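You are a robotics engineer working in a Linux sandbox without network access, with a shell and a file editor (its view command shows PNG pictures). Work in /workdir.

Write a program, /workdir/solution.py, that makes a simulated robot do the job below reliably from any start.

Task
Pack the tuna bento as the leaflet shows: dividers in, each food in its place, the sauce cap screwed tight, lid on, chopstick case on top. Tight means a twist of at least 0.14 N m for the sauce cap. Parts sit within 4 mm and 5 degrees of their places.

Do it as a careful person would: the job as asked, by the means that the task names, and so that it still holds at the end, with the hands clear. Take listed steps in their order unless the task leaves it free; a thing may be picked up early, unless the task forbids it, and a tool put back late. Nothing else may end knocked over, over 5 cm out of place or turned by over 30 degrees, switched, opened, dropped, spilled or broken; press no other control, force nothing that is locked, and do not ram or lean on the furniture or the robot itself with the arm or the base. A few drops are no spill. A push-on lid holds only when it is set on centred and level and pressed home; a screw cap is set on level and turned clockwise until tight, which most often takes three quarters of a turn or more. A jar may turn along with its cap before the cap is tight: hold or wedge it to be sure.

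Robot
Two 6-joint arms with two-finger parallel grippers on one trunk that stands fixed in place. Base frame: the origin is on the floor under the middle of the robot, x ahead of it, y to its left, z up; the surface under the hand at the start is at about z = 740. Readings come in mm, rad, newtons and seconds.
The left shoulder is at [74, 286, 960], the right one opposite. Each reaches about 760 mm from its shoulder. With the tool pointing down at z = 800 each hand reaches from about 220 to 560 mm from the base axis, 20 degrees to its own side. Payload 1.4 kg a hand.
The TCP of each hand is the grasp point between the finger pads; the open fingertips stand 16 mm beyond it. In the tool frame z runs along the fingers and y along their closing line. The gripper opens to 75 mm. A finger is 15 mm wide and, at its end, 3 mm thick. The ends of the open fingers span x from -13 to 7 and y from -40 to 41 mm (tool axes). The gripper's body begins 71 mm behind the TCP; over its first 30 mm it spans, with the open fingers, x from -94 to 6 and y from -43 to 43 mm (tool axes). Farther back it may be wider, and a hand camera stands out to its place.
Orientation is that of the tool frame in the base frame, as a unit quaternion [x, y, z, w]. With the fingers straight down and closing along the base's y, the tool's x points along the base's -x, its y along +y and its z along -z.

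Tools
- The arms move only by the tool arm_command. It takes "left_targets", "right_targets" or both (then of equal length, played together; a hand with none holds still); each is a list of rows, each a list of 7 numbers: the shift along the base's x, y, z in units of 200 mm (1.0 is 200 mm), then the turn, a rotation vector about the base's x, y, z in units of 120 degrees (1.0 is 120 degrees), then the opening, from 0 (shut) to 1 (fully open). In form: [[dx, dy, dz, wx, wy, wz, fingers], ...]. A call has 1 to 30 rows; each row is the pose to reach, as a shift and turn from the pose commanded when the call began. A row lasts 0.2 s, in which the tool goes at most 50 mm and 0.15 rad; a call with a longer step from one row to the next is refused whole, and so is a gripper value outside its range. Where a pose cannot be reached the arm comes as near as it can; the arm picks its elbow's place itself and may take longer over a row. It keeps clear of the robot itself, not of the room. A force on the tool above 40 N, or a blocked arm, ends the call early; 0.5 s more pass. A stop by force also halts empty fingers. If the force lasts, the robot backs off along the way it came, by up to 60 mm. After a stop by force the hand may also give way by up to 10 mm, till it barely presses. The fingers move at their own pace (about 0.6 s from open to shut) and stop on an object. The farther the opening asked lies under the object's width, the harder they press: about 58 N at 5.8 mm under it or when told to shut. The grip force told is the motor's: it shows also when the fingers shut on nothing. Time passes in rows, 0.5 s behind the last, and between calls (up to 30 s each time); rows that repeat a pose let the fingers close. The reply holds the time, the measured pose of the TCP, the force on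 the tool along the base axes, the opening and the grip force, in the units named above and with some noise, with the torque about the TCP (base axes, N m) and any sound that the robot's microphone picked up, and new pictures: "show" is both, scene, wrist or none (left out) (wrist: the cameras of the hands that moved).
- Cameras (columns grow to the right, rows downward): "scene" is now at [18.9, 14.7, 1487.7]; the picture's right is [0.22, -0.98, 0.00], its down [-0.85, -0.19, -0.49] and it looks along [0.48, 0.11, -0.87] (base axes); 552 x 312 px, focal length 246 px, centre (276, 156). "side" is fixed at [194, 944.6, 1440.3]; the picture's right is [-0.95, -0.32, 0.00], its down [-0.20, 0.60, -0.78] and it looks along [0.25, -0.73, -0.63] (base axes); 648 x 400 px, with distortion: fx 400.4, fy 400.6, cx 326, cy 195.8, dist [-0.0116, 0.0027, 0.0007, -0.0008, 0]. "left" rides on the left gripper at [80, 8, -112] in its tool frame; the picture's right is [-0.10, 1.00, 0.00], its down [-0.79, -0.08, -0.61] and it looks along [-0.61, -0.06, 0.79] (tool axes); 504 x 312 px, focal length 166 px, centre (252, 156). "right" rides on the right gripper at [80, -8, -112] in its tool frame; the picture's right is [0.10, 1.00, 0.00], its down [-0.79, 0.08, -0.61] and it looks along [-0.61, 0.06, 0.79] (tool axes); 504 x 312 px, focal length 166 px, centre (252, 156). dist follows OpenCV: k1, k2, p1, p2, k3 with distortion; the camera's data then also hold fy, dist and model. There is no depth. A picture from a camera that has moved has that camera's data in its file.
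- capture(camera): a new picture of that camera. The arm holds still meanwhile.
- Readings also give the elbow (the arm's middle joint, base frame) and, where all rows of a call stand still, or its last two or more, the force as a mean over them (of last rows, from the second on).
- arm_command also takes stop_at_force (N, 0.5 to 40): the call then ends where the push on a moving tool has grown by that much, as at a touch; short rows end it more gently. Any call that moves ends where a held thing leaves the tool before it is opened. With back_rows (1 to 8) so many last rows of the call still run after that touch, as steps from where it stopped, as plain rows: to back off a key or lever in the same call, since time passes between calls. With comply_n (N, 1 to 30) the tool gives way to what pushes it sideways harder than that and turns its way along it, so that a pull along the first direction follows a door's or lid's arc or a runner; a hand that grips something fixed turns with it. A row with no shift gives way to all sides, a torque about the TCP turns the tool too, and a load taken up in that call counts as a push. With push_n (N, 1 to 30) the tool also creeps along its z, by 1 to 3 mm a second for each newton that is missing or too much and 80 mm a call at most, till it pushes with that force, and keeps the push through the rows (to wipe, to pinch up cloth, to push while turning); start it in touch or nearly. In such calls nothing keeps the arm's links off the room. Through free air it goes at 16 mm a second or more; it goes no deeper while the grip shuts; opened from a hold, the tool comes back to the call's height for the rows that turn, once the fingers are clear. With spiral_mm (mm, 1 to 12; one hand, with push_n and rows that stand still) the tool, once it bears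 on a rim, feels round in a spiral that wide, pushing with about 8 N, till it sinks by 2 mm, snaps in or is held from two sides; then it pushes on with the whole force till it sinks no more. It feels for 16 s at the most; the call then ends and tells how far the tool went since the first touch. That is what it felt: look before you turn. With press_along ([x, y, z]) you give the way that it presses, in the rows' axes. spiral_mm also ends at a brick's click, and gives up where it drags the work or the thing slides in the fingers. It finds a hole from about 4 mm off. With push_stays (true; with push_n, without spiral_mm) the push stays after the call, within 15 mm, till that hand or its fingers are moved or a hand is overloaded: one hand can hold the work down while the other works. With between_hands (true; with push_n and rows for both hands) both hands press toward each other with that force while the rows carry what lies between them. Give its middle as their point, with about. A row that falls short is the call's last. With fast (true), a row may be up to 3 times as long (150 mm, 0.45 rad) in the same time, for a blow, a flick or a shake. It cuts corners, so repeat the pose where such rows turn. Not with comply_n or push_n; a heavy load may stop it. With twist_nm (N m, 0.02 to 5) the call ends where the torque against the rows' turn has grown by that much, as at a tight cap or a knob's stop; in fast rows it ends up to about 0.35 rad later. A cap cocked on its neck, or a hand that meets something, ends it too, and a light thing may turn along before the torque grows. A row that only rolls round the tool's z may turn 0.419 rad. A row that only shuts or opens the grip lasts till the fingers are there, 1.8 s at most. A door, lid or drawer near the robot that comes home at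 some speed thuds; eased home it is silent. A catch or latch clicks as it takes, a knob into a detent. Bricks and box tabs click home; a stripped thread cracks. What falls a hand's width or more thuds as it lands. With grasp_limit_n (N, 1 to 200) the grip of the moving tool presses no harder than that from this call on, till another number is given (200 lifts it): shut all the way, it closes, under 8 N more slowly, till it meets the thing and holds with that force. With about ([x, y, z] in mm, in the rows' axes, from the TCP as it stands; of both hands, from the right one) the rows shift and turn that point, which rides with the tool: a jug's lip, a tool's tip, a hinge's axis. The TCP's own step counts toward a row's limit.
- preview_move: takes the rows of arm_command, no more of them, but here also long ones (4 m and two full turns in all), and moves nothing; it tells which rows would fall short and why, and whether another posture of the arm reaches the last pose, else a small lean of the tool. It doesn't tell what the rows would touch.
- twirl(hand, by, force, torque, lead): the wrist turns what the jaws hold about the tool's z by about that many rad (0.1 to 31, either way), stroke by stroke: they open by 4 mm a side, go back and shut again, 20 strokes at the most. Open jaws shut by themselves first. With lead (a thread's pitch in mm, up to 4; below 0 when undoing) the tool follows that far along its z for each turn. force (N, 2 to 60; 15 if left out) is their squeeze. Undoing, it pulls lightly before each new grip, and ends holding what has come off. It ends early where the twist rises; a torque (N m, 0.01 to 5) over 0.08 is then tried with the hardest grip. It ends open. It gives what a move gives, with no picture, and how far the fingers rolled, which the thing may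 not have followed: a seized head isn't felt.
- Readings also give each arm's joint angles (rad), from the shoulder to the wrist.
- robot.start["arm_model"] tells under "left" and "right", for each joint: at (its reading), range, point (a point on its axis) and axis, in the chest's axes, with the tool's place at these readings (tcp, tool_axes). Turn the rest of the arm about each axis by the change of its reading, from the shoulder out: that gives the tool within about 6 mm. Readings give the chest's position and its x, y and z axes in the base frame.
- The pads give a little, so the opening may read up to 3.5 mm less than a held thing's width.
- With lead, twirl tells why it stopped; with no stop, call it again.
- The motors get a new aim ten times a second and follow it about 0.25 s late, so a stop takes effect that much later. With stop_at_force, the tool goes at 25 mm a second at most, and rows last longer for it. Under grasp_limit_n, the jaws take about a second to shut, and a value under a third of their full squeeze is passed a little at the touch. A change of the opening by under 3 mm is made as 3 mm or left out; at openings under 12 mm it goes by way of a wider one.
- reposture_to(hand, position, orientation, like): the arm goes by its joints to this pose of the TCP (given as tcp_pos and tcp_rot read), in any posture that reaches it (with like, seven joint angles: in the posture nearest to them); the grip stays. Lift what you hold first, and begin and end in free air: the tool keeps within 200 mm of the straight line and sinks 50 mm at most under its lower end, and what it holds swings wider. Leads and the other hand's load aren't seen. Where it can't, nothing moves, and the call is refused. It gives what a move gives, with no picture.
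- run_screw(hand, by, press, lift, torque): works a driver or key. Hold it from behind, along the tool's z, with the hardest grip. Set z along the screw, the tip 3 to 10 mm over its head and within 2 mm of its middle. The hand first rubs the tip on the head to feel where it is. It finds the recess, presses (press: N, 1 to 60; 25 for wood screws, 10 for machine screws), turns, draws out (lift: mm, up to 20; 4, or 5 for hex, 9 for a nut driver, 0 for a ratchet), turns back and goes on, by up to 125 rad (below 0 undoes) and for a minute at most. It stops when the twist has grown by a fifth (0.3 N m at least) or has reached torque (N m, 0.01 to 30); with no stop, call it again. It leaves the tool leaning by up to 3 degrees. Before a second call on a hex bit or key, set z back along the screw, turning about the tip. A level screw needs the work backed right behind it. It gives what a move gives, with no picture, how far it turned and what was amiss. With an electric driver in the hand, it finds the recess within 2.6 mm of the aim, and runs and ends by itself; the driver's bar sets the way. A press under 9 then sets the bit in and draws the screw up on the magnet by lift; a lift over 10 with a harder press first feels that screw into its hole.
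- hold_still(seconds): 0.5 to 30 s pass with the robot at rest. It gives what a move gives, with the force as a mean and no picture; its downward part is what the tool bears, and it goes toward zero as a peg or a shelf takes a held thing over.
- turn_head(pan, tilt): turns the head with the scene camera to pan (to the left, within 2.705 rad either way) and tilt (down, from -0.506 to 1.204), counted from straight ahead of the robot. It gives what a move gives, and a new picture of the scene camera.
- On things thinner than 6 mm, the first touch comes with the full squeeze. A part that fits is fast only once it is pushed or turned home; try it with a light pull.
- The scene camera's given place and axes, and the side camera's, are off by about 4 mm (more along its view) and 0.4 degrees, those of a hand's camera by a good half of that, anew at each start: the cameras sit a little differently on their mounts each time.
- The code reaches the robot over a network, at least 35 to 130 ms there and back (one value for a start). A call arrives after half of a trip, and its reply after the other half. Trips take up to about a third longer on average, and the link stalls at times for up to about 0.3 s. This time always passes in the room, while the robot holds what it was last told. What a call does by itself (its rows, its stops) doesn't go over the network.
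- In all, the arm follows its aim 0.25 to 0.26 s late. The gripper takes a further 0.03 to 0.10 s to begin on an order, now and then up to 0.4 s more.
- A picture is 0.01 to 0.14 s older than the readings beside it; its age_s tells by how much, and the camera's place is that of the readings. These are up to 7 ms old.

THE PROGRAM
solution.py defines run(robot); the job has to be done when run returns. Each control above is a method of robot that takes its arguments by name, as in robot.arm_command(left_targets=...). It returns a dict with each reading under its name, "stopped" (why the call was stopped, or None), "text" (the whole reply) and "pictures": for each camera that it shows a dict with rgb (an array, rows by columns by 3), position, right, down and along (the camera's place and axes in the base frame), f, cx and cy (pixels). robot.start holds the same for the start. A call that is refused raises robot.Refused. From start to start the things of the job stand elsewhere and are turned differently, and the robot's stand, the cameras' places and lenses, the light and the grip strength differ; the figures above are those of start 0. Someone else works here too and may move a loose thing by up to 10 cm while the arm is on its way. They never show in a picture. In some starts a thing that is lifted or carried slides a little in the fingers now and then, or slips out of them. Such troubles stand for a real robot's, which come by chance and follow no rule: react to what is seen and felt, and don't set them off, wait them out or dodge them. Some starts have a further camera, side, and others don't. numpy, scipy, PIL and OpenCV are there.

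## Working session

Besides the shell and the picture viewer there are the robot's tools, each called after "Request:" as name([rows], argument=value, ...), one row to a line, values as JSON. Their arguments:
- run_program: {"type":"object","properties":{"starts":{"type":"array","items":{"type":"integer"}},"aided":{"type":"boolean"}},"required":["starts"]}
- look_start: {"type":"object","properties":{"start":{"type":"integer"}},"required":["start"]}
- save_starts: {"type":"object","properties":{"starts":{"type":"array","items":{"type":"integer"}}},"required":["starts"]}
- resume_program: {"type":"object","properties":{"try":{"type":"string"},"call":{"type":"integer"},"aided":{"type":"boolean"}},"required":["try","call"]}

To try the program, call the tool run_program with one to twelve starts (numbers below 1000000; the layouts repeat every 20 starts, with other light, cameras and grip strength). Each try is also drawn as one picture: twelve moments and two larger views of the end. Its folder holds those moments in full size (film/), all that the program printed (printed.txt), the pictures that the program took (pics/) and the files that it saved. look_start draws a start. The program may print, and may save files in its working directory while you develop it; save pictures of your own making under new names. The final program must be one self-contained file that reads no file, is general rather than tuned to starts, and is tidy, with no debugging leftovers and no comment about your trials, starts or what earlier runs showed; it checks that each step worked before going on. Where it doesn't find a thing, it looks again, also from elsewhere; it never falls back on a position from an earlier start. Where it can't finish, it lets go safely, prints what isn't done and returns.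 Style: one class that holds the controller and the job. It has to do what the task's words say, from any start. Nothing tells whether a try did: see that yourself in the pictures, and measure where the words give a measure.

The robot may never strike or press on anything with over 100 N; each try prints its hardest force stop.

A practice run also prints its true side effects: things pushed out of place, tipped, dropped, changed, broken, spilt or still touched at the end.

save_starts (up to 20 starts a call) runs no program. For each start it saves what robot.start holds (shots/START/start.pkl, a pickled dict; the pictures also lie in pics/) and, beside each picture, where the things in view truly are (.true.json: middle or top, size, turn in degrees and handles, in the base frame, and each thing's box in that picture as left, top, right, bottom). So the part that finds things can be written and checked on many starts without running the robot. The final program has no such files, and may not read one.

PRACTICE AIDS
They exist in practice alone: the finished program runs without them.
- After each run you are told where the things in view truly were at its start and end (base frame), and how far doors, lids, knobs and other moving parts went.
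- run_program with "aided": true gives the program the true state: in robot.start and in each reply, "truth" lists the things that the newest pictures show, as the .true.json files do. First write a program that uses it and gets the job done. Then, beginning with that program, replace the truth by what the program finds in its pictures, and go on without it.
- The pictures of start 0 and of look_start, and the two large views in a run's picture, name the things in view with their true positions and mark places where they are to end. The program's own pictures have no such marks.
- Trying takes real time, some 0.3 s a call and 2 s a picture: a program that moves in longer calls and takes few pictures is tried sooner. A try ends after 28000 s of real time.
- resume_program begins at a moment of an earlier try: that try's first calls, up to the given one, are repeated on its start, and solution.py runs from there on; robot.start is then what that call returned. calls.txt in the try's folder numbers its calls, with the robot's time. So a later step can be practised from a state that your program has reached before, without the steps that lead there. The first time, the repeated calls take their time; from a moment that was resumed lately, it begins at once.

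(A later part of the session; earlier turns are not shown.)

```bash
cd /workdir && cat src/35_hands.py
```

```text
    def set_room(self, rack):
        """The board, the table, the leaflet and the wall, by the pose of the long divider's place in the rack."""
        rack = shift(*rack[:2, 3], BOARD_Z + 17) @ turn(2, yaw_of(rack))
        self.board = rack @ shift(57.6, 0, -22)
        self.floors = [(self.board, BOARD_HALF, 0), (shift(0, 0, TABLE_Z - 50), np.array([2e3, 2e3, 50]), 0)]
        self.fixtures = [(rack @ shift(x, y, -12), np.array([8.0, 7, 5]), 0)
                         for x, span in ((0, 70), (-38, 49), (-76, 49)) for y in (-span, span)]
        self.leaflet = (rack @ shift(278, 0, -27) @ turn(1, 28 * DEG) @ shift(10, 0, 165), np.array([10.0, 235, 140]), 0)
        self.fixtures += [self.leaflet, (rack @ shift(0, -800, 0), np.array([900.0, 100, 900]), 0),
                          (shift(0, 0, 700), np.array([165.0, 480, 195]), 0)]
        self.fixtures += [(shift(x, y, 900), np.array([radius, radius, height]), radius)
                          for x, y, radius, height in ((60, 300, 75.0, 140), (60, -300, 75.0, 140), (0, 0, 60.0, 700))]

    # ------------------------------------------------------------ choosing grips and spots

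    def crowding(self, tools, widths, thing):
        """How hard it is for the open hand to get to these poses round the thing, and the best openings for it."""
        slack, balls = np.array([[1.5], [4], [7], [10]]), hand_points(0)
        openings = np.minimum(widths + 2 * slack + np.zeros(len(tools)), 75)
        ways = backed(tools, np.array([0, 8, 20, 36])[:, None, None])
        gaps = (distances(carry(ways, opened(balls, openings)), self.solids([thing])) - balls[:, 3]).min(0)
        costs = 0.3 * (5 - gaps.min(-1)).clip(0) + 0.4 * (2.5 - gaps.min(-1)).clip(0) + 0.12 * (15 - gaps[..., -len(BODY_POINTS):].min(-1)).clip(0)
        costs = np.where(np.minimum.accumulate(gaps.min(-1)) > 0.5, costs + 0.08 * (10 - slack), np.inf)[1:]
        return costs.min(0), openings[1 + costs.argmin(0), np.arange(len(tools))]

    def rough_draws(self, hand, thing, anchors, figures):
        """Seeks grips that come at the thing askew, for where it lies at the end of the arm's reach."""
        low = np.array([-0.85, -0.42, -0.55, -1, 0] if thing.shape.small else [-0.7, 0, -0.26, 0, 0])
        high = np.array([1.25, 0.42, 0.55, 1, 1] if thing.shape.small else [0.9, 0, 0.26, 0, 0])
        rows, draws = self.rng.integers(len(anchors), size=4000), self.rng.uniform(low, high, (4000, 5))
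        pose, balls, solids = self.where(thing), hand_points(0, 30), self.solids([thing])
        for step in (0.15, 0.1, 0.06, 0.04, 0.025, 0.015, 0.01):
            poses, _, costs = grip_poses(anchors[rows], figures[rows], draws)
            tools = pose @ poses
            q = self.rough_joints(hand, tools)
            short = norm((forward(hand, inverse(hand, tools)) - tools)[:, :3, 3], axis=1)
            points = carry(tools, opened(balls, figures[rows, 0] + 14))
            gap, margin = (distances(points, solids) - balls[:, 3]).min(1), joint_margin(q)
            costs += 0.5 * short + stretch(q) + 4 * (0.3 - margin).clip(0) + 50 * (0.12 - margin).clip(0)
            costs += 0.4 * (5 - gap).clip(0) + (2.5 - gap).clip(0)
            best = np.argsort(costs)[:100]
            rows, draws = np.tile(rows[best], 15), np.tile(draws[best], (15, 1))
            draws[100:] = (draws[100:] + step * (high - low) * self.rng.standard_normal((1400, 5))).clip(low, high)
        return rows[:300], draws[:300]

    def grips(self, hand, thing, rough):
        """The grips that this hand can take on the thing, about in the order of their cost."""
        if thing.holder in SIDE:
            if thing.holder == hand:
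                yield SimpleNamespace(held=inv(thing.pose), width=self.arms[hand].width, least=0, cost=0)
            return
        pose = self.where(thing)
        anchors, figures = handles(thing.kind, pose)
        rows, pitch = grid(np.arange(len(anchors)), PITCHES)
        draws = np.c_[pitch, np.zeros((len(rows), 4))]
        if rough:
            rows, draws = map(np.concatenate, zip((rows, draws), self.rough_draws(hand, thing, anchors, figures)))
        poses, held, least = grip_poses(anchors[rows], figures[rows], draws)
        least += self.awkwardness(hand, pose @ poses) + 2.5 * thing.ambiguous * (figures[rows, 0] > 40)
        least[np.isinf(self.awkwardness(hand, backed(pose @ poses, HOVER)))] = np.inf
        for failed in thing.shunned:
            least += 1.5 * (norm(untwist(inv(failed) @ pose @ poses) / [20, 20, 20, 0.5, 0.5, 0.5], axis=1) < 1)
        order = np.argsort(least)[:np.isfinite(least).sum()]
        for first in range(0, len(order), 50):
            some = order[first:first + 50]
            costs, openings = self.crowding(pose @ poses[some], figures[rows[some], 0] + 14 * abs(draws[some, 1]), thing)
            for k, cost, opening in zip(some, costs, openings):
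                if np.isfinite(cost):
                    yield SimpleNamespace(pose=poses[k], held=held[k], width=figures[rows[k], 0], opening=opening,
                                          least=least[k], cost=least[k] + cost)

    def plan(self, hand, thing, goals, rough=False, bound=np.inf):
        """The cheapest way to take the thing and set it down at one of the poses that goals(grip) offers."""
        best, worst = None, 50 if thing.holder == hand and not thing.shape.small else np.inf
        for grip in islice(self.grips(hand, thing, rough), 600):
            if grip.least >= bound:
                break
            poses, costs = goals(grip)
            tools = poses @ grip.held
            costs = costs + grip.cost + self.awkwardness(hand, tools)
            some = np.argsort(costs)[:min(8, (costs < bound).sum())]
            if len(some):
                costs = (costs[some] + self.crowding(tools[some], grip.width, thing)[0].clip(0, worst)
                         + 0.3 * self.awkwardness(hand, shift(z=HOVER) @ tools[some]))
                if costs.min() < bound:
                    bound = costs.min()
                    best = SimpleNamespace(hand=hand, grip=grip, goal=poses[some[costs.argmin()]], cost=bound)
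        return best

    def seats(self, thing):
        """The goals that put the thing in its place in the box.  The cap also has to be turned there."""
        poses = self.where(self.box) @ thing.place @ turn(2, np.arange(0, 2 * np.pi, thing.shape.period or np.pi / 12))
        free, rate = (0.11, 35) if thing.kind in CAPPED else (0.3 if thing.shape.period else 0.15, 8)

        def goals(grip):
            cramped = thing is self.cap and max(14 - (self.awkwardness('left', poses @ grip.held) < 1).sum(), 0)
            return poses, rate * max(tilt_of(grip.held @ FLIP) - free, 0) + 0.45 * cramped

        return goals

    def stands(self, thing, up):
        """The goals that stand a small thing on the board for the left hand, with this axis of it upward."""
        spots = carry(self.board, np.c_[tuple(grid(np.arange(-138, 139, 12), np.arange(-410, 411, 12), [5]))])
        room = distances(spots + [0, 0, 6], self.solids([thing], floor=False))
        costs = (norm(spots[:, :2] - [60, 300], axis=1) - 400).clip(0) / 60 + (48 - room).clip(0) / 8
        costs += (55 - distances(spots, [(self.where(self.box), self.box.shape.half + 20, 0)])).clip(0) / 10
        costs = np.where(room > 32, costs, np.inf)
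        if thing.holder != 'left':
            costs += (norm(spots[:, :2] - [60, -300], axis=1) - 440).clip(0) / 80
        chosen = []
        while len(chosen) < 14 and np.isfinite(costs.min()):
            chosen.append(np.r_[spots[costs.argmin()], costs.min()])
            costs[norm(spots - chosen[-1][:3], axis=1) < 35] = np.inf
        x, y, z, costs = np.reshape(chosen, (-1, 4)).T[..., None]
        heading, incline, pitch = grid(np.arange(18) * np.pi / 9, [0, -0.3, 0.3][:3 if thing.ambiguous else 1], PITCHES)
        tools, corners = turn(2, heading) @ turn(0, incline) @ turn(1, pitch) @ FLIP, corner_points(thing.shape)

        def goals(grip):
            turns = tools @ inv(grip.held)
            turns[:, :3, 3] = 0
            lean = np.arccos((turns[:, 2, :3] @ up).clip(-1, 1))
            some = lean < np.where(incline, 0.15, 0.42)
            poses = shift(x, y, z - carry(turns[some], corners)[..., 2].min(1)) @ turns[some]
            return poses.reshape(-1, 4, 4), (costs + (6 * lean + abs(incline))[some]).ravel()

        return goals

    def flat_poses(self, thing, ys):
        """Poses in which a large thing lies level with the board, about the left arm."""
        x, y, yaw = grid(np.arange(-175, 171, 15), ys, np.arange(12) * np.pi / 12)
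        return self.board @ shift(x, y, 5 + thing.shape.half[2]) @ turn(2, yaw)

    def footprint(self, thing, poses):
        x, y, z = thing.shape.half
        return carry(poses, np.c_[tuple(grid(np.linspace(-x, x, 13), np.linspace(-y, y, int(y / 10) + 2), [7 - z]))])

    def sidings(self, thing, taken, gone=()):
        """Poses in which the lid or the case lies safely out of the way, and their costs.  taken holds further
        things with the poses that they are to have; those that are gone don't count where they are now."""
        poses = self.flat_poses(thing, np.arange(-150, 640, 15))
        far = norm(poses[:, :2, 3] - [60, 300], axis=1)
        corners = carry(poses, corner_points(thing.shape, 999))
        local, beyond = carry(inv(self.board), corners), self.beyond_board(corners).max(1)
        on_table = (local[..., 1].min(1) > BOARD_HALF[1] + 8) & (local[..., 1].max(1) < 730)
        on_board = (beyond < -4) | (self.beyond_board(poses[:, :3, 3]) < -45)
        costs = (far - 450).clip(0) / 60 + 0.7 * (on_board & (beyond > 0))
        poses[on_table, 2, 3] += TABLE_Z - BOARD_Z
        keep = (on_table & (local[..., 0].min(1) > -178) | on_board) & (far < 620)
        solids = self.solids([thing, *gone], floor=False) + [(pose, other.shape.half, 0) for other, pose in taken]
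        room = distances(self.footprint(thing, poses[keep]), solids).min(1)
        return poses[keep][room > 12], (costs[keep] + (30 - room).clip(0) / 12)[room > 12]

    def clearing(self, berth, things):
        """What it costs to get these things out of the way of a box at this pose, and where they would go."""
        cost, taken = 0, [(self.box, berth)]
        for k, thing in enumerate(things):
            poses, costs = self.sidings(thing, taken, things[:k])
            if not len(poses):
                return np.inf, taken
            cost, taken = cost + costs.min(), taken + [(thing, poses[costs.argmin()])]
        return cost, taken

    def box_costs(self, poses):
        """How hard it would be for the left hand to fill a box at these poses."""
        u, v, heading = np.array([(u, v, heading) for v in (-43, 43) for u, heading in (
            (-99, 0), (-63, np.pi), (63, 0), (99, np.pi))]).T
        tools = poses[:, None, None] @ shift(u, v) @ turn(2, heading) @ turn(1, np.array([[0], [0.2], [-0.2]])) @ FLIP
        costs = self.awkwardness('left', tools) + [[0], [0.5], [0.5]]
        across = poses[:, None, None] @ shift([-40, 40], 0, 13) @ turn(2, np.array([[1], [-1]]) * np.pi / 2) @ FLIP
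        costs = np.c_[costs.min(1), self.awkwardness('left', across).min(1)].clip(0, 8)
        return 2 * costs.mean(1) + costs.max(1)

    # ------------------------------------------------------------ taking and setting down

    def confirm(self, view, thing):
        """Observes the thing, allowing for a small shift if it isn't where it was."""
        if self.observe(view, thing):
            return True
        before, size = self.cov.copy(), thing.shape.half.max()
        if thing.holder in SIDE:
            self.cov[np.ix_(thing.rows, thing.rows)] += 25 * self.arms[thing.holder].sliding
        else:
            flat = thing.shape.small or self.beyond_board(carry(self.where(thing), corner_points(thing.shape, 60))).max() < 0
            self.loosen(thing, 5, *(0, 0) if flat else (2, 2 / size), 4 / size)
        if self.observe(view, thing):
            return True
        self.cov = before
        return False

    def mistrust(self, thing):
        """Something is amiss at this thing: it is to be looked at anew, and so is what may have got next to it."""
        for other in self.known():
            near = norm((self.where(other) - self.where(thing))[:3, 3]) < 150
            other.doubtful = other.doubtful or other is thing or near and other.shape.small and other.holder is None

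    def obscure(self, thing, hand):
        """A red divider doesn't show against the box's red lining, and the fingers hide too much of a food that they hold."""
        if thing.kind.endswith('divider'):
            return self.in_box(carry(self.where(thing), corner_points(thing.shape, 60))).any()
        return thing.holder == hand and thing.shape.small and thing.kind not in CAPPED

    def look(self, hand, needed=(), others=()):
        """Takes a picture in which the needed things have to be seen; the others are observed if they show."""
        view = self.picture(hand)
        for thing in others:
            if self.obscure(thing, hand):
                continue
            if thing.holder == hand or self.shown(view, thing) > 0.4:
                self.confirm(view, thing)
        for thing in needed:
            if not self.confirm(view, thing):
                thing.doubtful = True
                raise RuntimeError(f'the {thing.kind} is not where it was')
        return view

    def look_round(self, view, point, without):
        """Checks on the small things near this point."""
        for thing in self.known(without):
            loose = thing.holder not in SIDE and (not thing.seated or thing is self.pot)
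            if thing.shape.small and loose and norm(self.where(thing)[:2, 3] - point[:2]) < 85:
                if self.shown(view, thing) > 0.85 and not self.confirm(view, thing) and thing.holder is None:
                    thing.doubtful = True

    def aim(self, hand, target, watch, tolerance=FINE, looks=3):
        """Brings the tool to target(), looking anew at the watched things after each move."""
        self.look(hand, others=watch)
        for _ in range(looks):
            if abs(self.miss(hand, target()) / tolerance).max() < 1.2:
                break
            self.settle(hand, target(), tolerance)
            self.look(hand, others=watch)

    def reach(self, hand, tool, opening=None):
        self.use(hand)
        if not self.travel(hand, self.joints_for(hand, tool), opening):
            raise RuntimeError(f'the {hand} hand finds no free way')

    def approach(self, hand, tool, speed=50):
        if not self.slide(hand, tool, speed):
            raise RuntimeError(f'the {hand} hand was stopped on its way')

    def withdraw(self, hand, distance=HOVER):
        if not self.slide(hand, backed(self.tool(hand), distance)):
            self.slide(hand, backed(self.tool(hand), distance / 2) @ shift(z=-distance / 2))

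    def fingers(self, hand, opening, **options):
        arm = self.arms[hand]
        if arm.command is None:
            self.regain_command(hand)
        self.play(hand, [arm.command] * 3, opening, **options)
        return arm.width

    def grasp(self, hand, thing, grip):
        """Closes on the thing; its pose is from now on kept in the tool's frame."""
        arm, askew = self.arms[hand], abs(untwist(inv(grip.pose) @ grip.held)[3:])
        width = self.fingers(hand, 0, grasp_limit_n=SQUEEZE.get(thing.kind, SOFT_SQUEEZE))
        give = 5 if thing.kind in SQUEEZE else 9
        if not max(grip.width - give, 0.8) < width < grip.width + 3.5 + 25 * askew.sum():
            self.fingers(hand, grip.opening)
            self.mistrust(thing)
            raise RuntimeError(f'the fingers did not close on the {thing.kind} as they should')
        slip = untwist(inv(self.tool(hand)) @ self.where(thing) @ grip.pose) * [1, 0, 1, 0, 1, 0]
        pose = twist(slip) @ inv(grip.held)
        lever = np.eye(6)
        lever[:3, 3:] = np.cross(pose[:3, 3], np.eye(3))
        lever = np.kron(np.eye(2), pose[:3, :3].T) @ lever
        size = max(thing.shape.half.max(), 25)
        wobble = np.array([0.5 / size + 0.005, 1.2 / size, 0.3 / size]) + 0.7 * askew
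        cov, arm.sliding = (lever @ np.diag(np.square(spreads)) @ lever.T
                            for spreads in ([0.8, 0.4, 0.9, *wobble], [0.4, 0.1, 1.0, 0.002, 0.9 / size, 0.002]))
        for each in (cov, arm.sliding) * (not thing.shape.period):
            each[5], each[:, 5] = 0, 0
        self.assume(thing, self.tool(hand) @ pose, cov, hand)
        arm.hold = max(0.55 * grip.width if grip.width > 10 else 0, 0.7)
        if thing.kind == 'rice ball' and askew.sum() >= 0.1:
            thing.ambiguous = True
        if thing.ambiguous and grip.width < 40:
            self.gauge(thing, grip, askew.sum() < 0.1)
        thing.tumbled, thing.seated, thing.shunned = False, False, []

    def gauge(self, thing, grip, straight_on):
        """A thing that looks the same on its side is then narrower between the pads.  One that is held by its
        corners is wider; it is taken to be rolled a little, so that it gets set down off that edge."""
        arm, roll = self.arms[thing.holder], np.eye(4)
        width = arm.width + 0.25 * arm.squeeze
        if width > 2 * thing.shape.half[0] + 2:
            roll = turn(1, 0.3)
        elif straight_on:
            thing.ambiguous = False
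            roll = turn(1, np.pi / 2 * ((width < NARROW[thing.kind]) != (grip.width < NARROW[thing.kind])))
        axes, cov = np.kron(np.eye(2), roll[:3, :3]), self.cov[np.ix_(thing.rows, thing.rows)]
        self.assume(thing, self.where(thing) @ roll, axes.T @ cov @ axes, thing.holder)
        arm.sliding = axes.T @ arm.sliding @ axes

    def find_end(self, hand, divider):
        """Looks straight down on a divider's end, which tells where it is along its length."""
        eye = (inv(self.where(divider)) @ self.tool(hand) @ CAMERA_MOUNT[hand])[0, 3]
        way = self.where(divider)[:3, 0] * (np.sign(eye) * (divider.shape.half[0] + 8) - eye)
        self.slide(hand, shift(*way) @ self.tool(hand))
        view = self.look(hand, [divider])
        off = lengthwise(view, divider.shape, inv(self.camera(view)) @ self.where(divider))
        if abs(off) > 2:
            divider.pose = divider.pose @ shift(off)
            self.cov[divider.rows[0], divider.rows[0]] += 6

    def take(self, thing, way):
        """Comes down on the thing and closes the fingers on it."""
        hand, grip = way.hand, way.grip
        at = lambda up: backed(self.where(thing) @ grip.pose, up)
        by_box = thing is not self.box and distances(at(0)[:3, 3], [(self.where(self.box), self.box.shape.half, 0)]) < 59
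        watch = [self.box] * bool(by_box) + [thing]
        self.reach(hand, at(HOVER), grip.opening)
        fresh, self.examined = self.examined is thing, None
        view = self.look(hand, [thing] * (not fresh), watch if fresh else watch[:-1])
        self.look_round(view, self.where(thing)[:3, 3], [thing])
        if thing in self.dividers:
            self.find_end(hand, thing)
        if np.isinf(self.crowding(at(0)[None], grip.width, thing)[0] + self.awkwardness(hand, at(0))):
            raise RuntimeError(f'the {thing.kind} has to be taken another way')
        thing.shunned.append(at(0))
        top = carry(self.where(thing), corner_points(thing.shape))[:, 2].max()
        near = min(top + 7 - (at(0) @ [0, 0, 16, 1])[2], HOVER - 10)
        self.approach(hand, at(near))
        self.aim(hand, lambda: at(near), watch, FINE * max(1, (grip.opening - grip.width) / 9))
        self.approach(hand, at(0), 40)
        self.aim(hand, lambda: at(0), watch, FINE * 1.3, 1)
        if norm(self.miss(hand, at(0))[:3]) > 6:
            self.mistrust(thing)
            raise RuntimeError(f'the fingers do not get round the {thing.kind}')
        thing.origin = self.where(thing)
        self.grasp(hand, thing, grip)

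    def pick(self, thing, way):
        if thing.holder != way.hand:
            self.take(thing, way)
            self.withdraw(way.hand, HOVER + 25 * (thing is self.box))
            self.arms[way.hand].lifted = self.tool(way.hand)
            if not self.obscure(thing, way.hand):
                self.look_at_load(way.hand)

    def look_at_load(self, hand, needed=()):
        """Things may slide in the fingers on the way: sees anew how the held one lies."""
        thing = self.held(hand)
        self.cov[np.ix_(thing.rows, thing.rows)] += self.arms[hand].sliding
        return self.look(hand, needed, [thing])

    def over(self, hand, goal, holder, up):
        """The tool's pose that holds its load this far over a goal, given in the holder's frame."""
        return self.frame(holder) @ shift(z=up) @ goal @ inv(self.held(hand).pose)

    def release(self, hand, goal, holder, sideways):
        """Lets go of the load, which is taken to come to rest level at about the goal, and draws back."""
        thing, arm = self.held(hand), self.arms[hand]
        cost, opening = self.crowding(self.tool(hand)[None] @ shift(z=-2), arm.width, thing)
        goal, size = self.frame(holder) @ goal, thing.shape.half.max()
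        level, height = levelled(thing.shape, goal)
        pose = shift(*self.where(thing)[:2, 3], carry(goal, corner_points(thing.shape))[:, 2].min() + height)
        pose = pose @ turn(2, yaw_of(self.where(thing) @ inv(goal))) @ shift(*-level[:3, 3]) @ level
        self.assume(thing, pose, self.spread(thing, pose, sideways, 0.5, min(0.6 / size, 0.01), sideways / size), holder)
        if holder == 'box':
            self.loosen(self.box, 0.5, 0, 0, 0.004)
        self.fingers(hand, opening[0] if np.isfinite(cost[0]) else arm.width + 7)
        self.withdraw(hand)

    def set_down(self, hand, goal):
        """Sets the load down on the board or the table."""
        thing = self.held(hand)
        self.reach(hand, self.over(hand, goal, None, HOVER + 25 * (thing is self.box)))
        self.take_bearings(self.look_at_load(hand))
        if thing is self.box:
            goal = shift(*0.7 * (goal - self.where(thing))[:2, 3]) @ goal
        self.approach(hand, self.over(hand, goal, None, 8))
        if thing is not self.box:
            self.settle(hand, self.over(hand, goal, None, 8), FINE * [3, 3, 1.3, 3, 3, 3])
        self.approach(hand, self.over(hand, goal, None, -3 * (thing is self.box)), 25)
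        self.leave(hand, goal)

    def leave(self, hand, goal):
        """Lets go of the load on the board or the table, and sees that it stays there."""
        thing = self.held(hand)
        self.release(hand, goal, None, 4)
        if not thing.shape.small:
            pose = self.where(thing)
            self.assume(thing, *self.resting(thing, pose, thing.shape.half[2])[0])
        thing.doubtful = thing.tumbled = not self.confirm(self.picture(hand), thing)
```

```bash
cd /workdir && cat src/27_find.py; ls runs/047_start126/ runs/047_start126/pics | tail -30; cat tmp/v4.py
```

```text
    # ------------------------------------------------------------ finding

    def in_box(self, points):
        if self.box.pose is None or self.box.holder:
            return np.zeros(points.shape[:-1], bool)
        local = (points[..., :2] - self.box.pose[:2, 3]) @ self.box.pose[:2, :2]
        return (abs(local) < self.box.shape.half[:2]).all(-1)

    def box_level(self):
        """The height at which things rest within the box's outline: on its floor, or on its lid."""
        return BOARD_Z + 27.5 + (FLOOR_Z if self.box.shape.lined else LID_Z - 1)

    def beyond_board(self, points):
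        """How far these points lie outside the board's edge."""
        local = (points[..., :2] - self.board[:2, 3]) @ self.board[:2, :2]
        return (abs(local) - BOARD_HALF[:2]).max(-1)

    def outward(self, point):
        return unit(self.beyond_board(point + np.eye(3)) - self.beyond_board(point))

    def resting(self, thing, pose, height):
        """The ways in which the thing may rest at about this place and turn: poses, each with its covariance."""
        sideways, yaw = 4 + thing.shape.half.max() / 30, min(0.2, 5 / thing.shape.half.max())
        at = lambda level: shift(z=level + height - pose[2, 3]) @ pose
        flat = lambda level, up, tilt: (at(level), self.spread(thing, pose, sideways, up, tilt, yaw))
        if self.board is None:
            return [flat(BOARD_Z, 3, 0.025)]
        if thing is not self.box and self.in_box(pose[:3, 3]):
            floor = self.box_level()
            return [flat(floor, 0.5, 0.01), flat(floor + 6, 5, 0.3), flat(floor + 24, 8, 0.3)]
        beyond = self.beyond_board(pose[:3, 3])
        if not thing.shape.small:
            corners = self.beyond_board(carry(pose, corner_points(thing.shape, 50)))
            if corners.max() < 0 or corners.min() > 10:
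                return [flat(BOARD_Z if beyond < 0 else TABLE_Z, 0.5, 0.003)]
            return [flat(BOARD_Z - 1 if beyond < 0 else TABLE_Z + 3, 2, 0.025)]
        outward = self.outward(pose[:3, 3])
        reach = (corner_points(thing.shape) @ pose[:3, :3].T @ outward).max()
        ways = [flat(BOARD_Z, 0.7, 0.01)] * bool(beyond < 8) + [flat(TABLE_Z, 0.7, 0.01)] * bool(beyond > reach - 8)
        edge, axis = shift(*(pose[:3, 3] - beyond * outward)[:2], BOARD_Z), np.cross([0, 0, 1], outward)
        for spans in ((1.25, 1.12), (1.65, 1.4)) * bool(-2 < beyond < reach + 16):
            leaning, steeper = (edge @ twist(np.r_[0, 0, 0, np.arcsin(min(10 / (span * reach), 0.8)) * axis])
                                @ shift(*(span - 1) * reach * outward - pose[:3, 3] + [0, 0, height]) @ pose
                                for span in spans)
            step = untwist(inv(leaning) @ steeper)
            ways.append((leaning, self.spread(thing, leaning, 3.5, 1, 0.02, yaw) + np.outer(step, step)))
        return ways

    def variants(self, thing, pose, count):
        """The ways in which the thing may rest at about this pose, on any of its sides, lying in so many directions."""
        place, ways = shift(*pose[:2, 3]) @ turn(2, np.arctan2(-pose[0, 1], pose[1, 1])), []
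        for way, (rest, height) in enumerate(resting_turns(thing.kind, thing.tumbled)):
            if not way or thing.tumbled or self.beyond_board(pose[:3, 3]) > 0:
                directions = 1 if abs(rest[2, 2]) > 0.5 else 2 if thing.shape.period else count
                for yaw in np.arange(directions) * 2 * np.pi / directions:
                    ways += self.resting(thing, place @ turn(2, yaw) @ rest, height)[:2 if way else None]
        return ways

    def rated(self, sights, thing, pose, cov):
        """The best pose near this one, with how much the views that show it best speak for it."""
        def clarity(view, to_camera, _):
            points = carry(to_camera @ pose, thing.shape.points[::8])
            return np.mean(look_up(view, project(view, points))[1] * (points[:, 2] > 30))**3 / norm(points.mean(0))

        fits, weights = [], np.array([clarity(*sight) for sight in sights])
        for k in np.argsort(-weights)[:min(3, (weights > 0.3 * weights.max()).sum())]:
            view, to_camera, blocks = sights[k]
            seen, area, share = search(view, thing.shape, to_camera @ pose, cov, blocks, self.rng)
            fits.append((weights[k], area, share, outline_share(view, thing.shape, seen, blocks), inv(to_camera) @ seen))
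        if not fits:
            return SimpleNamespace(outline=0)
        weights, *figures, poses = (np.array(column) for column in zip(*fits))
        area, share, outline = np.average(figures, 1, weights)
        pose = poses[np.argmax(weights * figures[2] * figures[1])]
        return SimpleNamespace(kind=thing.kind, pose=pose, cov=cov, share=share, outline=outline,
                               merit=area * share * outline * (0.8 if tilt_of(pose) > 1 else 1))

    def candidates(self, views, thing, region, count):
        """Where in the region (least x and y, greatest x and y) a thing of this kind may be, the likeliest first."""
        sights, found = [], []
        ground = np.stack(np.meshgrid(np.arange(*region[::2], CELL), np.arange(*region[1::2], CELL), BOARD_Z,
                                      indexing='ij'), -1)[:, :, 0]
        if thing.shape.small:
            ground[..., 2] += (TABLE_Z - BOARD_Z) * (self.beyond_board(ground) / 20).clip(0, 1)
        ground[self.in_box(ground), 2] = self.box_level()
        for view in views:
            camera = self.camera(view)
            into, half = blocks = self.blocks(camera, [thing])
            mask = (half[:, :2].min(1) < 50) | (not thing.shape.small)
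            into, half = into[mask], half[mask]
            if self.leaflet:
                into, half = np.r_[into, [inv(self.leaflet[0]) @ camera]], np.r_[half, [self.leaflet[1]]]
            sights.append((covered(view, (into, half)), inv(camera), blocks))
        for way, (rest, height) in enumerate(resting_turns(thing.kind, thing.tumbled)):
            top = ground + [0, 0, 2 * height - 4 if thing.shape.small else height]
            for match in matches(sights, thing.shape, rest, top, count):
                if not way or thing.tumbled or self.beyond_board(match[:3, 3]) > 0:
                    found += [self.rated(sights, thing, *each) for each in self.variants(thing, match, 2)]
        found = [each for each in found if each.outline > 0.3 and each.share * each.outline > (0.02 if thing.shape.lined else 0.06)]
        return sorted(found, key=lambda each: -each.merit)

    def forget(self, thing):
        if thing.pose is not None:
            rolled = bool(thing.kind in NARROW and tilt_of(self.where(thing)) > 1)
            thing.heading, thing.ambiguous = self.where(thing)[:3, 2 * rolled], thing.ambiguous or rolled
        thing.ambiguous = thing.ambiguous or thing.tumbled and thing.kind in NARROW
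        thing.pose, thing.holder, thing.seated = None, None, False

    def vacant(self, thing, pose):
        return distances(carry(pose, corner_points(thing.shape) * 0.5), self.solids(room=False)).min() > 0

    def identify(self, views, things, region):
        """Gives these things the free places that suit them best in the views; returns those that got none."""
        missing, found = list(things), []
        for thing in missing:
            self.forget(thing)
        for kind in sorted({thing.kind for thing in missing}):
            alike = [thing for thing in missing if thing.kind == kind]
            found += self.candidates(views, alike[0], region, len(alike) + 3)
        for each in sorted(found, key=lambda each: -each.merit):
            thing = next((thing for thing in missing if thing.kind == each.kind), None)
            if thing is not None and self.vacant(thing, each.pose):
                inside = thing is not self.box and self.in_box(each.pose[:3, 3])
                flip = turn(2, thing.shape.period * (each.pose[:3, 0] @ thing.heading < 0))
                axes = np.kron(np.eye(2), flip[:3, :3])
                self.assume(thing, each.pose @ flip, axes.T @ each.cov @ axes, 'box' if inside else None)
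                self.noted(thing, each, found)
                missing = [other for other in missing if other is not thing]
        return missing

    def noted(self, thing, each, found):
        pass

    def look_over(self, hand, points, heights, count):
        """Pictures that show these points from near by and from several sides."""
        self.use(hand)
        arm, views = self.arms[hand], []
        tools, shows = self.outlooks(hand, points, heights)
        eyes = (tools @ CAMERA_MOUNT[hand])[:, :3, 3]
        rays, q = points - eyes[:, None], self.joints_for(hand, tools)
        worth = shows * np.minimum(160 / norm(rays, axis=2), 1) * (-4 * unit(rays)[..., 2] - 2.5).clip(0, 1)
        rays = unit(rays)
        for _ in range(3 * count):
            gain = lambda some: worth[some].sum(1) * (1 - 0.08 * abs(q[some] - arm.q).max(1))
            best = np.argsort(-gain(np.arange(len(q))))[:40]
            if len(views) == count or not worth[best].any():
                break
            blocks = self.blocks(without=[thing for thing in self.things if thing.shape.small])
            clear = self.clearance(tools[best], self.bulk(hand, 75)) > arm.margin
            worth[best] *= clear[:, None] * ~np.array([hidden(eye, points, blocks) for eye in eyes[best]])
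            best = best[np.argmax(gain(best))]
            if worth[best].any() and self.travel(hand, q[best], 75):
                views.append(self.picture(hand))
                self.take_bearings(views[-1])
                worth *= np.where(worth[best] > 0, 0.6 * (1 - (rays * rays[best]).sum(2).clip(0)**6), 1)
            worth[best] = 0
        return views

    def take_bearings(self, view):
        """Whatever large things the view shows keep the arm's errors known."""
        for thing in self.known():
            near = norm((self.where(thing) - self.camera(view))[:3, 3]) < (650 if thing is self.box else 330)
            if near and not (thing.shape.small or thing.doubtful or thing.holder) and self.shown(view, thing) > 0.5:
                self.observe(view, thing)

    def nearer_hand(self, point):
        return 'left' if point[1] > 0 else 'right'

    def views_round(self, thing, point, radius):
        """Pictures that show the thing if it is within this radius of the point, and that area's bounds."""
        extent, low = (radius, 800) if thing.shape.small else (radius + 100, 890)
        spots = np.c_[tuple(grid(*(np.linspace(-0.7, 0.7, 4) * extent + point[k] for k in (0, 1)), [BOARD_Z + 25]))]
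        views = self.look_over(self.nearer_hand(point), spots, (low, low + 60 + radius / 2), 2 + (radius > 50))
        return views, np.r_[point[:2] - radius, point[:2] + radius]

    def look_for(self, thing, point, radius):
        """Looks for the thing within this radius of the point, and tells how well the pictures bear it out."""
        views, region = self.views_round(thing, point, radius)
        ways = self.variants(thing, thing.pose, 1) if thing is self.box and thing.pose is not None else []
        if views and not self.identify(views, [thing], region):
            ways += self.variants(thing, self.where(thing), 12)
        self.examined = thing
        return self.choose(views, thing, ways) if views else 0

    def table_views(self, count):
        """Pictures of the whole working area, and that area's bounds."""
        x, y = self.board[:2, 3]
        region = np.array([x - 210, y - 560, x + 230, y + 680])
        spots = np.c_[tuple(grid(np.arange(*region[::2], 55), np.arange(*region[1::2], 55), [BOARD_Z + 15]))]
        sides = {'left': spots[:, 1] > y - 60, 'right': spots[:, 1] < y}
        return [view for hand in SIDE for view in self.look_over(hand, spots[sides[hand]], (900, 1010), count)], region

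    def likely_spots(self, thing, views, region):
        spots = []
        for each in self.candidates(views, thing, region, 6) if views else []:
            if self.vacant(thing, each.pose) and all(norm(each.pose[:3, 3] - spot) > 25 for spot in spots):
                spots.append(each.pose[:3, 3])
        return spots

    def leads(self, thing):
        """Where to look for the thing, within what radius and how sure to be of it: where it was, then round about,
        then all over the table.  Wood and lacquer may pass for tuna, which therefore has to be seen better."""
        sure = 0.38 if thing.kind == 'tuna' else 0.3
        if thing.pose is not None:
            point = self.where(thing)[:3, 3]
            yield point, 30 if thing.shape.small else 140, sure
            if thing.shape.small:
                for spot in self.likely_spots(thing, *self.views_round(thing, point, 140))[:2]:
                    yield spot, 30, sure
        for needed in (sure, 0.3):
            for spot in self.likely_spots(thing, *self.table_views(5))[:4]:
                yield spot, 30, needed
            thing.tumbled = True

    def locate(self, thing):
        """Makes sure where an unknown or doubtful thing is."""
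        if thing.holder in SIDE or thing.pose is not None and not thing.doubtful:
            return
        if any(self.held('left') is each for each in (self.box, self.lid)):
            self.unload('left')
        for point, radius, needed in self.leads(thing):
            if self.look_for(thing, point, radius) > needed:
                thing.doubtful = False
                return
            self.forget(thing)
        thing.ignored = True
        raise RuntimeError(f'the {thing.kind} is not to be found')

    def survey(self):
        """Finds the box and the dividers' rack from the head, learns the arms' errors there, then finds the rest."""
        for hand in SIDE:
            self.park(hand)
        rack = SimpleNamespace(kind='rack', shape=SHAPES['rack'], tumbled=False)
        for pan, tilt in ((0.1, 1.05), (0.4, 0.95), (-0.2, 0.95), (0.1, 0.8)):
            views = [self.view_of('scene', self.robot.turn_head(pan=pan, tilt=tilt)['pictures']['scene'])]
            if not self.identify(views, [self.box], (200, -400, 800, 600)):
                racks = self.candidates(views, rack, (200, -400, 800, 600), 4)
                if racks:
                    break
        else:
            raise RuntimeError('the box and the dividers are not to be found')
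        slot = shift(*racks[0].pose[:2, 3], BOARD_Z + 17) @ turn(2, wrap(yaw_of(racks[0].pose) + np.pi / 2, np.pi))
        self.set_room(slot @ shift(38))
        pose = slot @ shift(38) @ turn(2, np.pi / 2)
        head_error = np.zeros((len(self.cov), 2))
        for thing, pose, yaw in ((self.dividers[0], pose, 0.02), (self.box, self.box.pose, 0.04)):
            pose = shift(*pose[:2, 3], BOARD_Z + thing.shape.half[2]) @ turn(2, yaw_of(pose))
            self.assume(thing, pose, self.spread(thing, pose, 4, 0.5, 0.003, yaw))
            head_error[thing.rows[:3]] = 8 * pose[:2, :3].T
        self.cov += head_error @ head_error.T
        for hand in SIDE:
            self.calibrate(hand)
            self.set_room(self.dividers[0].pose @ turn(2, -np.pi / 2))
            for divider, y in zip(self.dividers[1:], (38, 76)):
                pose = self.dividers[0].pose @ shift(y=y)
                self.assume(divider, pose, self.spread(divider, pose, 4, 0.5, 0.004, 0.015))
        views, region = self.table_views(5)
        self.set_room(self.dividers[0].pose @ turn(2, -np.pi / 2))
        self.identify(views, [self.lid, self.case], region)
        self.identify(views, [thing for thing in self.things if thing.shape.small], region)
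        for thing in self.known([self.box] + self.dividers):
            thing.doubtful = self.beyond_board(thing.pose[:3, 3]) > -14 or thing is self.pot
            across = thing.pose[:3, 0] @ self.outward(thing.pose[:3, 3])
            if thing.kind == 'rice ball' and thing.doubtful and abs(across) > 0.45:
                self.assume(thing, *self.resting(thing, levelled(thing.shape, thing.pose)[0] @ turn(2, np.pi * (across < 0)), 14.5)[0])
                thing.ambiguous = True

251_left.json
251_left.png
253_left.json
253_left.png
255_left.json
255_left.png
257_left.json
257_left.png
260_left.json
260_left.png
262_left.json
262_left.png
264_left.json
264_left.png
266_left.json
266_left.png
270_right.json
270_right.png
273_right.json
273_right.png
275_right.json
275_right.png
278_right.json
278_right.png
280_right.json
280_right.png
284_left.json
284_left.png
286_left.json
286_left.png
"""v4.py [-kK] [-cX,Y,W,H] RUN_S:N[:cam] ... -> raw pictures, zoomed"""
from ob import *
k=next((float(a[2:]) for a in sys.argv if a[:2]=='-k'),1); c=next(([int(x) for x in a[2:].split(',')] for a in sys.argv if a[:2]=='-c'),[0,0,504,312]); ims=[]
for a in sys.argv[1:]:
    if a[0]=='-': continue
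    r,n,*cam=a.split(':'); F=files('runs/'+r.replace('_','_start'),(cam or ['left'])[0]); n=max(m for m in F if m<=int(n))
    im=cv2.resize(cv2.imread(F[n])[c[1]:c[1]+c[3],c[0]:c[0]+c[2]],None,fx=k,fy=k,interpolation=cv2.INTER_CUBIC); cv2.putText(im,f'{r} {n}',(3,14),0,.5,(0,255,255),1); ims.append(im)
w=min(len(ims),max(1,1620//ims[0].shape[1]))
while len(ims)%w: ims.append(ims[0]*0)
cv2.imwrite('tmp/a.png',np.vstack([np.hstack(ims[j:j+w]) for j in range(0,len(ims),w)]))
```

```bash
cd /workdir && ls runs/047_start126/pics/*.png | sed 's/.*\///' | tr '\n' ' ' | cut -c1-2500 | tail -c 700; echo; sed -n 1,3p runs/047_start126/calls.txt; python tmp/v4.py -k1.07 047_126:212 047_126:216 047_126:219 047_126:221 047_126:247 047_126:249
```

```text
.png 149_left.png 153_left.png 155_left.png 157_left.png 160_left.png 163_left.png 166_left.png 171_left.png 173_left.png 175_left.png 177_left.png 180_left.png 183_left.png 185_left.png 187_left.png 189_left.png 192_left.png 194_left.png 197_left.png 199_left.png 201_left.png 205_left.png 207_left.png 209_left.png 212_left.png 215_left.png 218_left.png 220_left.png 222_left.png 224_left.png 226_left.png 229_left.png 231_left.png 235_left.png 237_left.png 239_left.png 241_left.png 245_left.png 251_left.png 253_left.png 255_left.png 257_left.png 260_left.png 262_left.png 264_left.png 266_left.png 270_right.png 273_right.png 275_right.png 278_right.png 280_right.png 284_left.png 286_left.png 

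1 0.8 s reposture_to
2 4.8 s arm_command
3 5.6 s reposture_to
```

```bash
cd /workdir && sed -n '196,290p' runs/047_start126/calls.txt | awk '{printf "%s:%s:%s  ", $1,$2,$4}'; echo; tail -5 runs/047_start126/printed.txt | cut -c1-200; cat exp/j1.py | head -80
```

```text
196:388.3:capture  197:390.1:arm_command  198:390.2:capture  199:391.7:arm_command  200:393.7:arm_command  201:400.5:arm_command  202:400.6:capture  203:402.5:arm_command  204:402.6:capture  205:404.9:arm_command  206:405.0:capture  207:406.9:arm_command  208:406.9:capture  209:408.2:arm_command  210:409.1:arm_command  211:409.2:capture  212:410.6:arm_command  213:412.8:arm_command  214:413.6:reposture_to  215:415.6:arm_command  216:418.1:arm_command  217:418.2:capture  218:421.0:arm_command  219:421.1:capture  220:424.8:arm_command  221:424.9:capture  222:428.8:arm_command  223:428.9:capture  224:432.6:arm_command  225:432.6:capture  226:435.4:arm_command  227:435.6:capture  228:439.3:arm_command  229:439.4:capture  230:444.1:arm_command  231:444.1:capture  232:450.4:arm_command  233:451.3:reposture_to  234:454.7:arm_command  235:454.8:capture  236:458.3:arm_command  237:458.4:capture  238:461.6:arm_command  239:461.7:capture  240:468.4:arm_command  241:469.8:arm_command  242:469.9:capture  243:473.2:arm_command  244:473.3:capture  245:482.6:arm_command  246:488.5:arm_command  247:488.6:capture  248:492.7:arm_command  249:492.8:capture  
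[249] t=493 done box RuntimeError: placing the short divider did not succeed real 552 cpu 94
def experiment(s):
    s.quiet=True; go(s,*resume(s))
```

View /workdir/tmp/a.png

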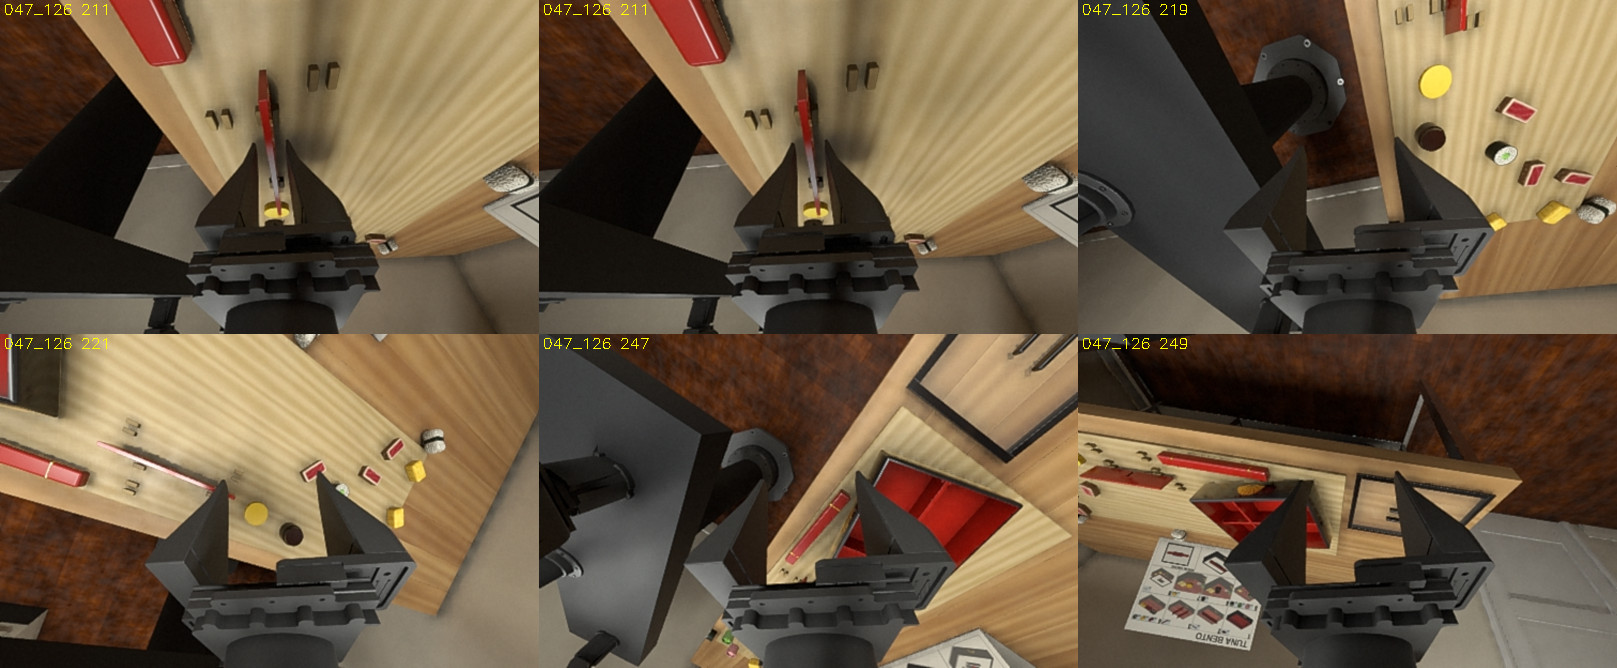

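```bash
cd /workdir && for d in runs/0[2-4]*_start*; do [ -f $d/log.txt ] || continue; awk -v d=${d#runs/} '/PICK/{p=$0; n++} /held thing left/{split(p,a," "); sub(/.*PICK /,"",p); print d, $1, substr(p,1,60), "|", $7,$8} END{}' $d/log.txt; done | cut -c1-150; echo; for d in runs/0[3-4]*_start*; do [ -f $d/log.txt ] && echo -n "${d#runs/}:$(grep -c PICK $d/log.txt) "; done | sed 's/_start/_/g'
```

```text
026_start2 [127] box left [506.5  62.8 774.6] tilt 2 tool tilt 8 askew 0 open | row 11
026_start2 [196] box left [475.9 112.9 777.5] tilt 3 tool tilt 3 askew 0 open | row 5
027_start7 [129] long divider left [378.3 217.5 767. ] tilt 0 tool tilt 0 ask | row 5
031_start2 [781] rice ball left [465.9 397.4 774.7] tilt 0 tool tilt 0 askew  | row 4
031_start2 [846] rice ball left [261.1 398.9 764.5] tilt 0 tool tilt 8 askew  | row 11
031_start7 [518] omelette left [359.   -2.3 761. ] tilt 0 tool tilt 0 askew 0 | row 7
031_start7 [662] rice ball right [635.1   2.4 754.9] tilt 0 tool tilt 45 aske | row 5
032_start0 [1415] case left [509.2 291.7 822.7] tilt 1 tool tilt 1 askew 0 ope | row 4
032_start5 [363] tuna left [365.1 -37.3 758. ] tilt 0 tool tilt 0 askew 0 ope | row 7
032_start7 [552] rice ball left [362.1   0.2 764.5] tilt 0 tool tilt 25 askew | row 8
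033_start3 [649] rice ball right [677.2   1.5 754.6] tilt 0 tool tilt 38 aske | row 6
033_start7 [105] box left [538.5 199.1 777.2] tilt 0 tool tilt 0 askew 0 open | row 6
033_start7 [292] tuna left [454.1 242.  767.9] tilt 0 tool tilt 0 askew 0 ope | row 7
033_start8 [93] lid left [505.1 541.2 759.9] tilt 0 tool tilt 25 askew 0 ope | row 16
033_start8 [771] ginger cup left [324.3   9.4 758.1] tilt 18 tool tilt 18 ask | row 13
034_start7 [104] box left [538.6 200.4 777. ] tilt 0 tool tilt 0 askew 0 open | row 5
036_start17 [118] case left [442.8 317.6 758.9] tilt 0 tool tilt 0 askew 0 ope | row 5
036_start17 [540] rice ball right [701.2 -72.  754.7] tilt 0 tool tilt 45 aske | row 5
036_start17 [630] rice ball right [ 691.3 -216.6  759.6] tilt 13 tool tilt 35  | row 6
036_start18 [284] tuna right [ 485.5 -166.8  757.9] tilt 0 tool tilt 0 askew 0 | row 8
036_start18 [715] roll left [274.7  -8.8 755.9] tilt 18 tool tilt 20 askew 0 o | row 6
042_start107 [349] tuna left [365.2   1.2 758. ] tilt 0 tool tilt 0 askew 0 ope | row 8
042_start112 [94] lid left [552.7 467.5 759.1] tilt 0 tool tilt 25 askew 0 ope | row 7
042_start112 [476] omelette right [ 651.1 -249.2  761.4] tilt 0 tool tilt 35 as | row 10
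042_start115 [175] box left [564.8 177.3 777.5] tilt 0 tool tilt 0 askew 0 open | row 10
042_start115 [1179] lid left [407.3 773.  751.2] tilt 0 tool tilt 32 askew 0 ope | row 7
043_start227 [109] omelette right [ 485.4 -181.7  761.2] tilt 0 tool tilt 0 ask | row 3
043_start247 [173] roll right [ 321.6 -106.5  762. ] tilt 0 tool tilt 0 askew 0 | row 3
043_start247 [178] roll right [ 321.6 -106.5  762. ] tilt 0 tool tilt 0 askew 0 | row 3
043_start247 [183] roll right [ 321.6 -106.5  762. ] tilt 0 tool tilt 0 askew 0 | row 3
043_start267 [148] roll right [ 324.5 -105.5  762.1] tilt 0 tool tilt 0 askew 0 | row 3
043_start267 [155] roll right [ 324.5 -105.5  762.1] tilt 0 tool tilt 0 askew 0 | row 3
043_start267 [159] roll right [ 324.5 -105.5  762.1] tilt 0 tool tilt 0 askew 0 | row 3
043_start267 [163] roll right [ 324.5 -105.5  762.1] tilt 0 tool tilt 0 askew 0 | row 3
043_start267 [170] roll right [ 324.5 -105.5  762.1] tilt 0 tool tilt 0 askew 0 | row 2
043_start267 [177] roll right [ 324.5 -105.5  762.1] tilt 0 tool tilt 0 askew 0 | row 3
043_start267 [194] rice ball right [534.8 -14.2 764.4] tilt 0 tool tilt 25 aske | row 2
043_start267 [210] rice ball right [534.8 -14.2 764.4] tilt 0 tool tilt 25 aske | row 2
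043_start307 [170] roll right [ 323.6 -103.4  762. ] tilt 0 tool tilt 0 askew 0 | row 3
043_start307 [175] roll right [ 323.6 -103.4  762. ] tilt 0 tool tilt 0 askew 0 | row 3
043_start307 [180] roll right [ 323.6 -103.4  762. ] tilt 0 tool tilt 0 askew 0 | row 3
043_start307 [216] rice ball right [532.1 -10.9 764.6] tilt 0 tool tilt 25 aske | row 3
043_start307 [225] rice ball right [532.1 -10.9 764.6] tilt 0 tool tilt 25 aske | row 2
043_start307 [234] rice ball right [532.1 -10.9 764.6] tilt 0 tool tilt 25 aske | row 2
043_start307 [243] rice ball right [532.1 -10.9 764.6] tilt 0 tool tilt 25 aske | row 2
043_start307 [252] rice ball right [532.1 -10.9 764.6] tilt 0 tool tilt 25 aske | row 2
043_start307 [272] tuna right [ 471.4 -125.3  757.9] tilt 0 tool tilt 0 askew 0 | row 3
043_start327 [122] omelette right [ 485.2 -183.   761.1] tilt 0 tool tilt 0 ask | row 3
043_start327 [189] roll right [ 324.1 -103.3  762. ] tilt 0 tool tilt 0 askew 0 | row 3
043_start327 [200] roll right [ 324.1 -103.3  762. ] tilt 0 tool tilt 0 askew 0 | row 3
043_start327 [206] roll right [ 324.1 -103.3  762. ] tilt 0 tool tilt 0 askew 0 | row 3
043_start327 [232] roll right [ 324.1 -103.3  762. ] tilt 0 tool tilt 0 askew 0 | row 3
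043_start327 [274] rice ball right [533.8 -10.3 764.4] tilt 0 tool tilt 25 aske | row 3
043_start327 [307] tuna right [464.4 -60.4 757.9] tilt 0 tool tilt 0 askew 0 op | row 3
043_start327 [313] tuna right [464.4 -60.4 757.9] tilt 0 tool tilt 0 askew 0 op | row 3
043_start327 [334] tuna right [464.4 -60.4 757.9] tilt 0 tool tilt 0 askew 0 op | row 3
043_start327 [340] tuna right [464.4 -60.4 757.9] tilt 0 tool tilt 0 askew 0 op | row 3
043_start327 [363] omelette right [ 434.7 -188.   760.9] tilt 0 tool tilt 0 ask | row 3
043_start327 [365] omelette right [ 434.7 -188.   760.9] tilt 0 tool tilt 0 ask | row 3
043_start347 [143] roll right [ 323.7 -102.   761.8] tilt 0 tool tilt 0 askew 0 | row 3
043_start347 [147] roll right [ 323.7 -102.   761.8] tilt 0 tool tilt 0 askew 0 | row 3
043_start347 [151] roll right [ 323.7 -102.   761.8] tilt 0 tool tilt 0 askew 0 | row 3
043_start347 [155] roll right [ 323.7 -102.   761.8] tilt 0 tool tilt 0 askew 0 | row 3
043_start347 [159] roll right [ 323.7 -102.   761.8] tilt 0 tool tilt 0 askew 0 | row 3
043_start347 [163] roll right [ 323.7 -102.   761.8] tilt 0 tool tilt 0 askew 0 | row 3
043_start347 [167] roll right [ 323.7 -102.   761.8] tilt 0 tool tilt 0 askew 0 | row 3
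043_start347 [171] roll right [ 323.7 -102.   761.8] tilt 0 tool tilt 0 askew 0 | row 3
043_start347 [175] roll right [ 323.7 -102.   761.8] tilt 0 tool tilt 0 askew 0 | row 3
046_start227 [72] tuna right [394.9 -64.7 758.1] tilt 0 tool tilt 0 askew 0 op | row 1
046_start247 [71] tuna right [463.3 -65.  758.2] tilt 0 tool tilt 0 askew 0 op | row 1
046_start267 [65] tuna right [397.2 -65.5 758.3] tilt 0 tool tilt 0 askew 0 op | row 1
046_start307 [66] tuna right [ 473.  -127.4  757.8] tilt 0 tool tilt 0 askew 0 | row 1
046_start327 [75] tuna right [ 470.2 -127.6  758.1] tilt 0 tool tilt 0 askew 0 | row 1
046_start347 [64] tuna right [465.3 -63.9 758. ] tilt 0 tool tilt 0 askew 0 op | row 1
047_start100 [376] tuna left [397.4  63.3 758. ] tilt 0 tool tilt 0 askew 0 ope | row 6
047_start104 [582] rice ball right [ 591.9 -268.2  760.1] tilt 15 tool tilt 20  | row 6
047_start121 [1046] case left [289.  413.3 759.1] tilt 0 tool tilt 0 askew 0 ope | row 5
047_start126 [213] short divider left [405.6 139.4 766.8] tilt 0 tool tilt 16 a | row 6
047_start132 [612] rice ball right [ 683.8 -148.   759.9] tilt 14 tool tilt 39  | row 4
047_start132 [1220] lid left [416.1 701.7 751.2] tilt 0 tool tilt 17 askew 1 ope | row 8
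047_start135 [585] rice ball left [704.2  22.5 754.5] tilt 0 tool tilt 50 askew | row 5
047_start135 [611] rice ball left [704.9  26.2 754.7] tilt 0 tool tilt 49 askew | row 4

030_0:17 030_1:11 030_13:5 030_14:7 030_2:6 030_3:10 030_4:3 030_7:3 030_9:10 031_0:45 031_1:27 031_2:29 031_3:42 031_4:3 031_5:29 031_6:0 031_7:33 032_0:48 032_1:25 032_2:6 032_3:3 032_4:36 032_5:33 032_6:6 032_7:42 033_1:24 033_10:36 033_2:36 033_3:46 033_6:12 033_7:31 033_8:37 033_9:33 034_1:6 034_13:8 034_15:11 034_17:12 034_18:5 034_6:5 034_7:15 034_9:10 035_16:0 035_36:0 035_56:0 035_76:0 036_11:34 036_12:30 036_13:31 036_14:34 036_15:17 036_16:35 036_17:37 036_18:31 040_15:0 041_15:16 042_101:28 042_106:37 042_107:33 042_108:37 042_109:37 042_112:36 042_115:36 042_119:35 043_207:6 043_227:6 043_247:6 043_267:6 043_287:6 043_307:6 043_327:6 043_347:6 046_207:7 046_227:1 046_247:1 046_267:1 046_287:7 046_307:1 046_327:1 046_347:1 047_100:35 047_104:19 047_105:35 047_121:34 047_126:6 047_132:35 047_135:36 047_207:6 047_227:6 047_243:8 047_262:6 047_288:7 
```

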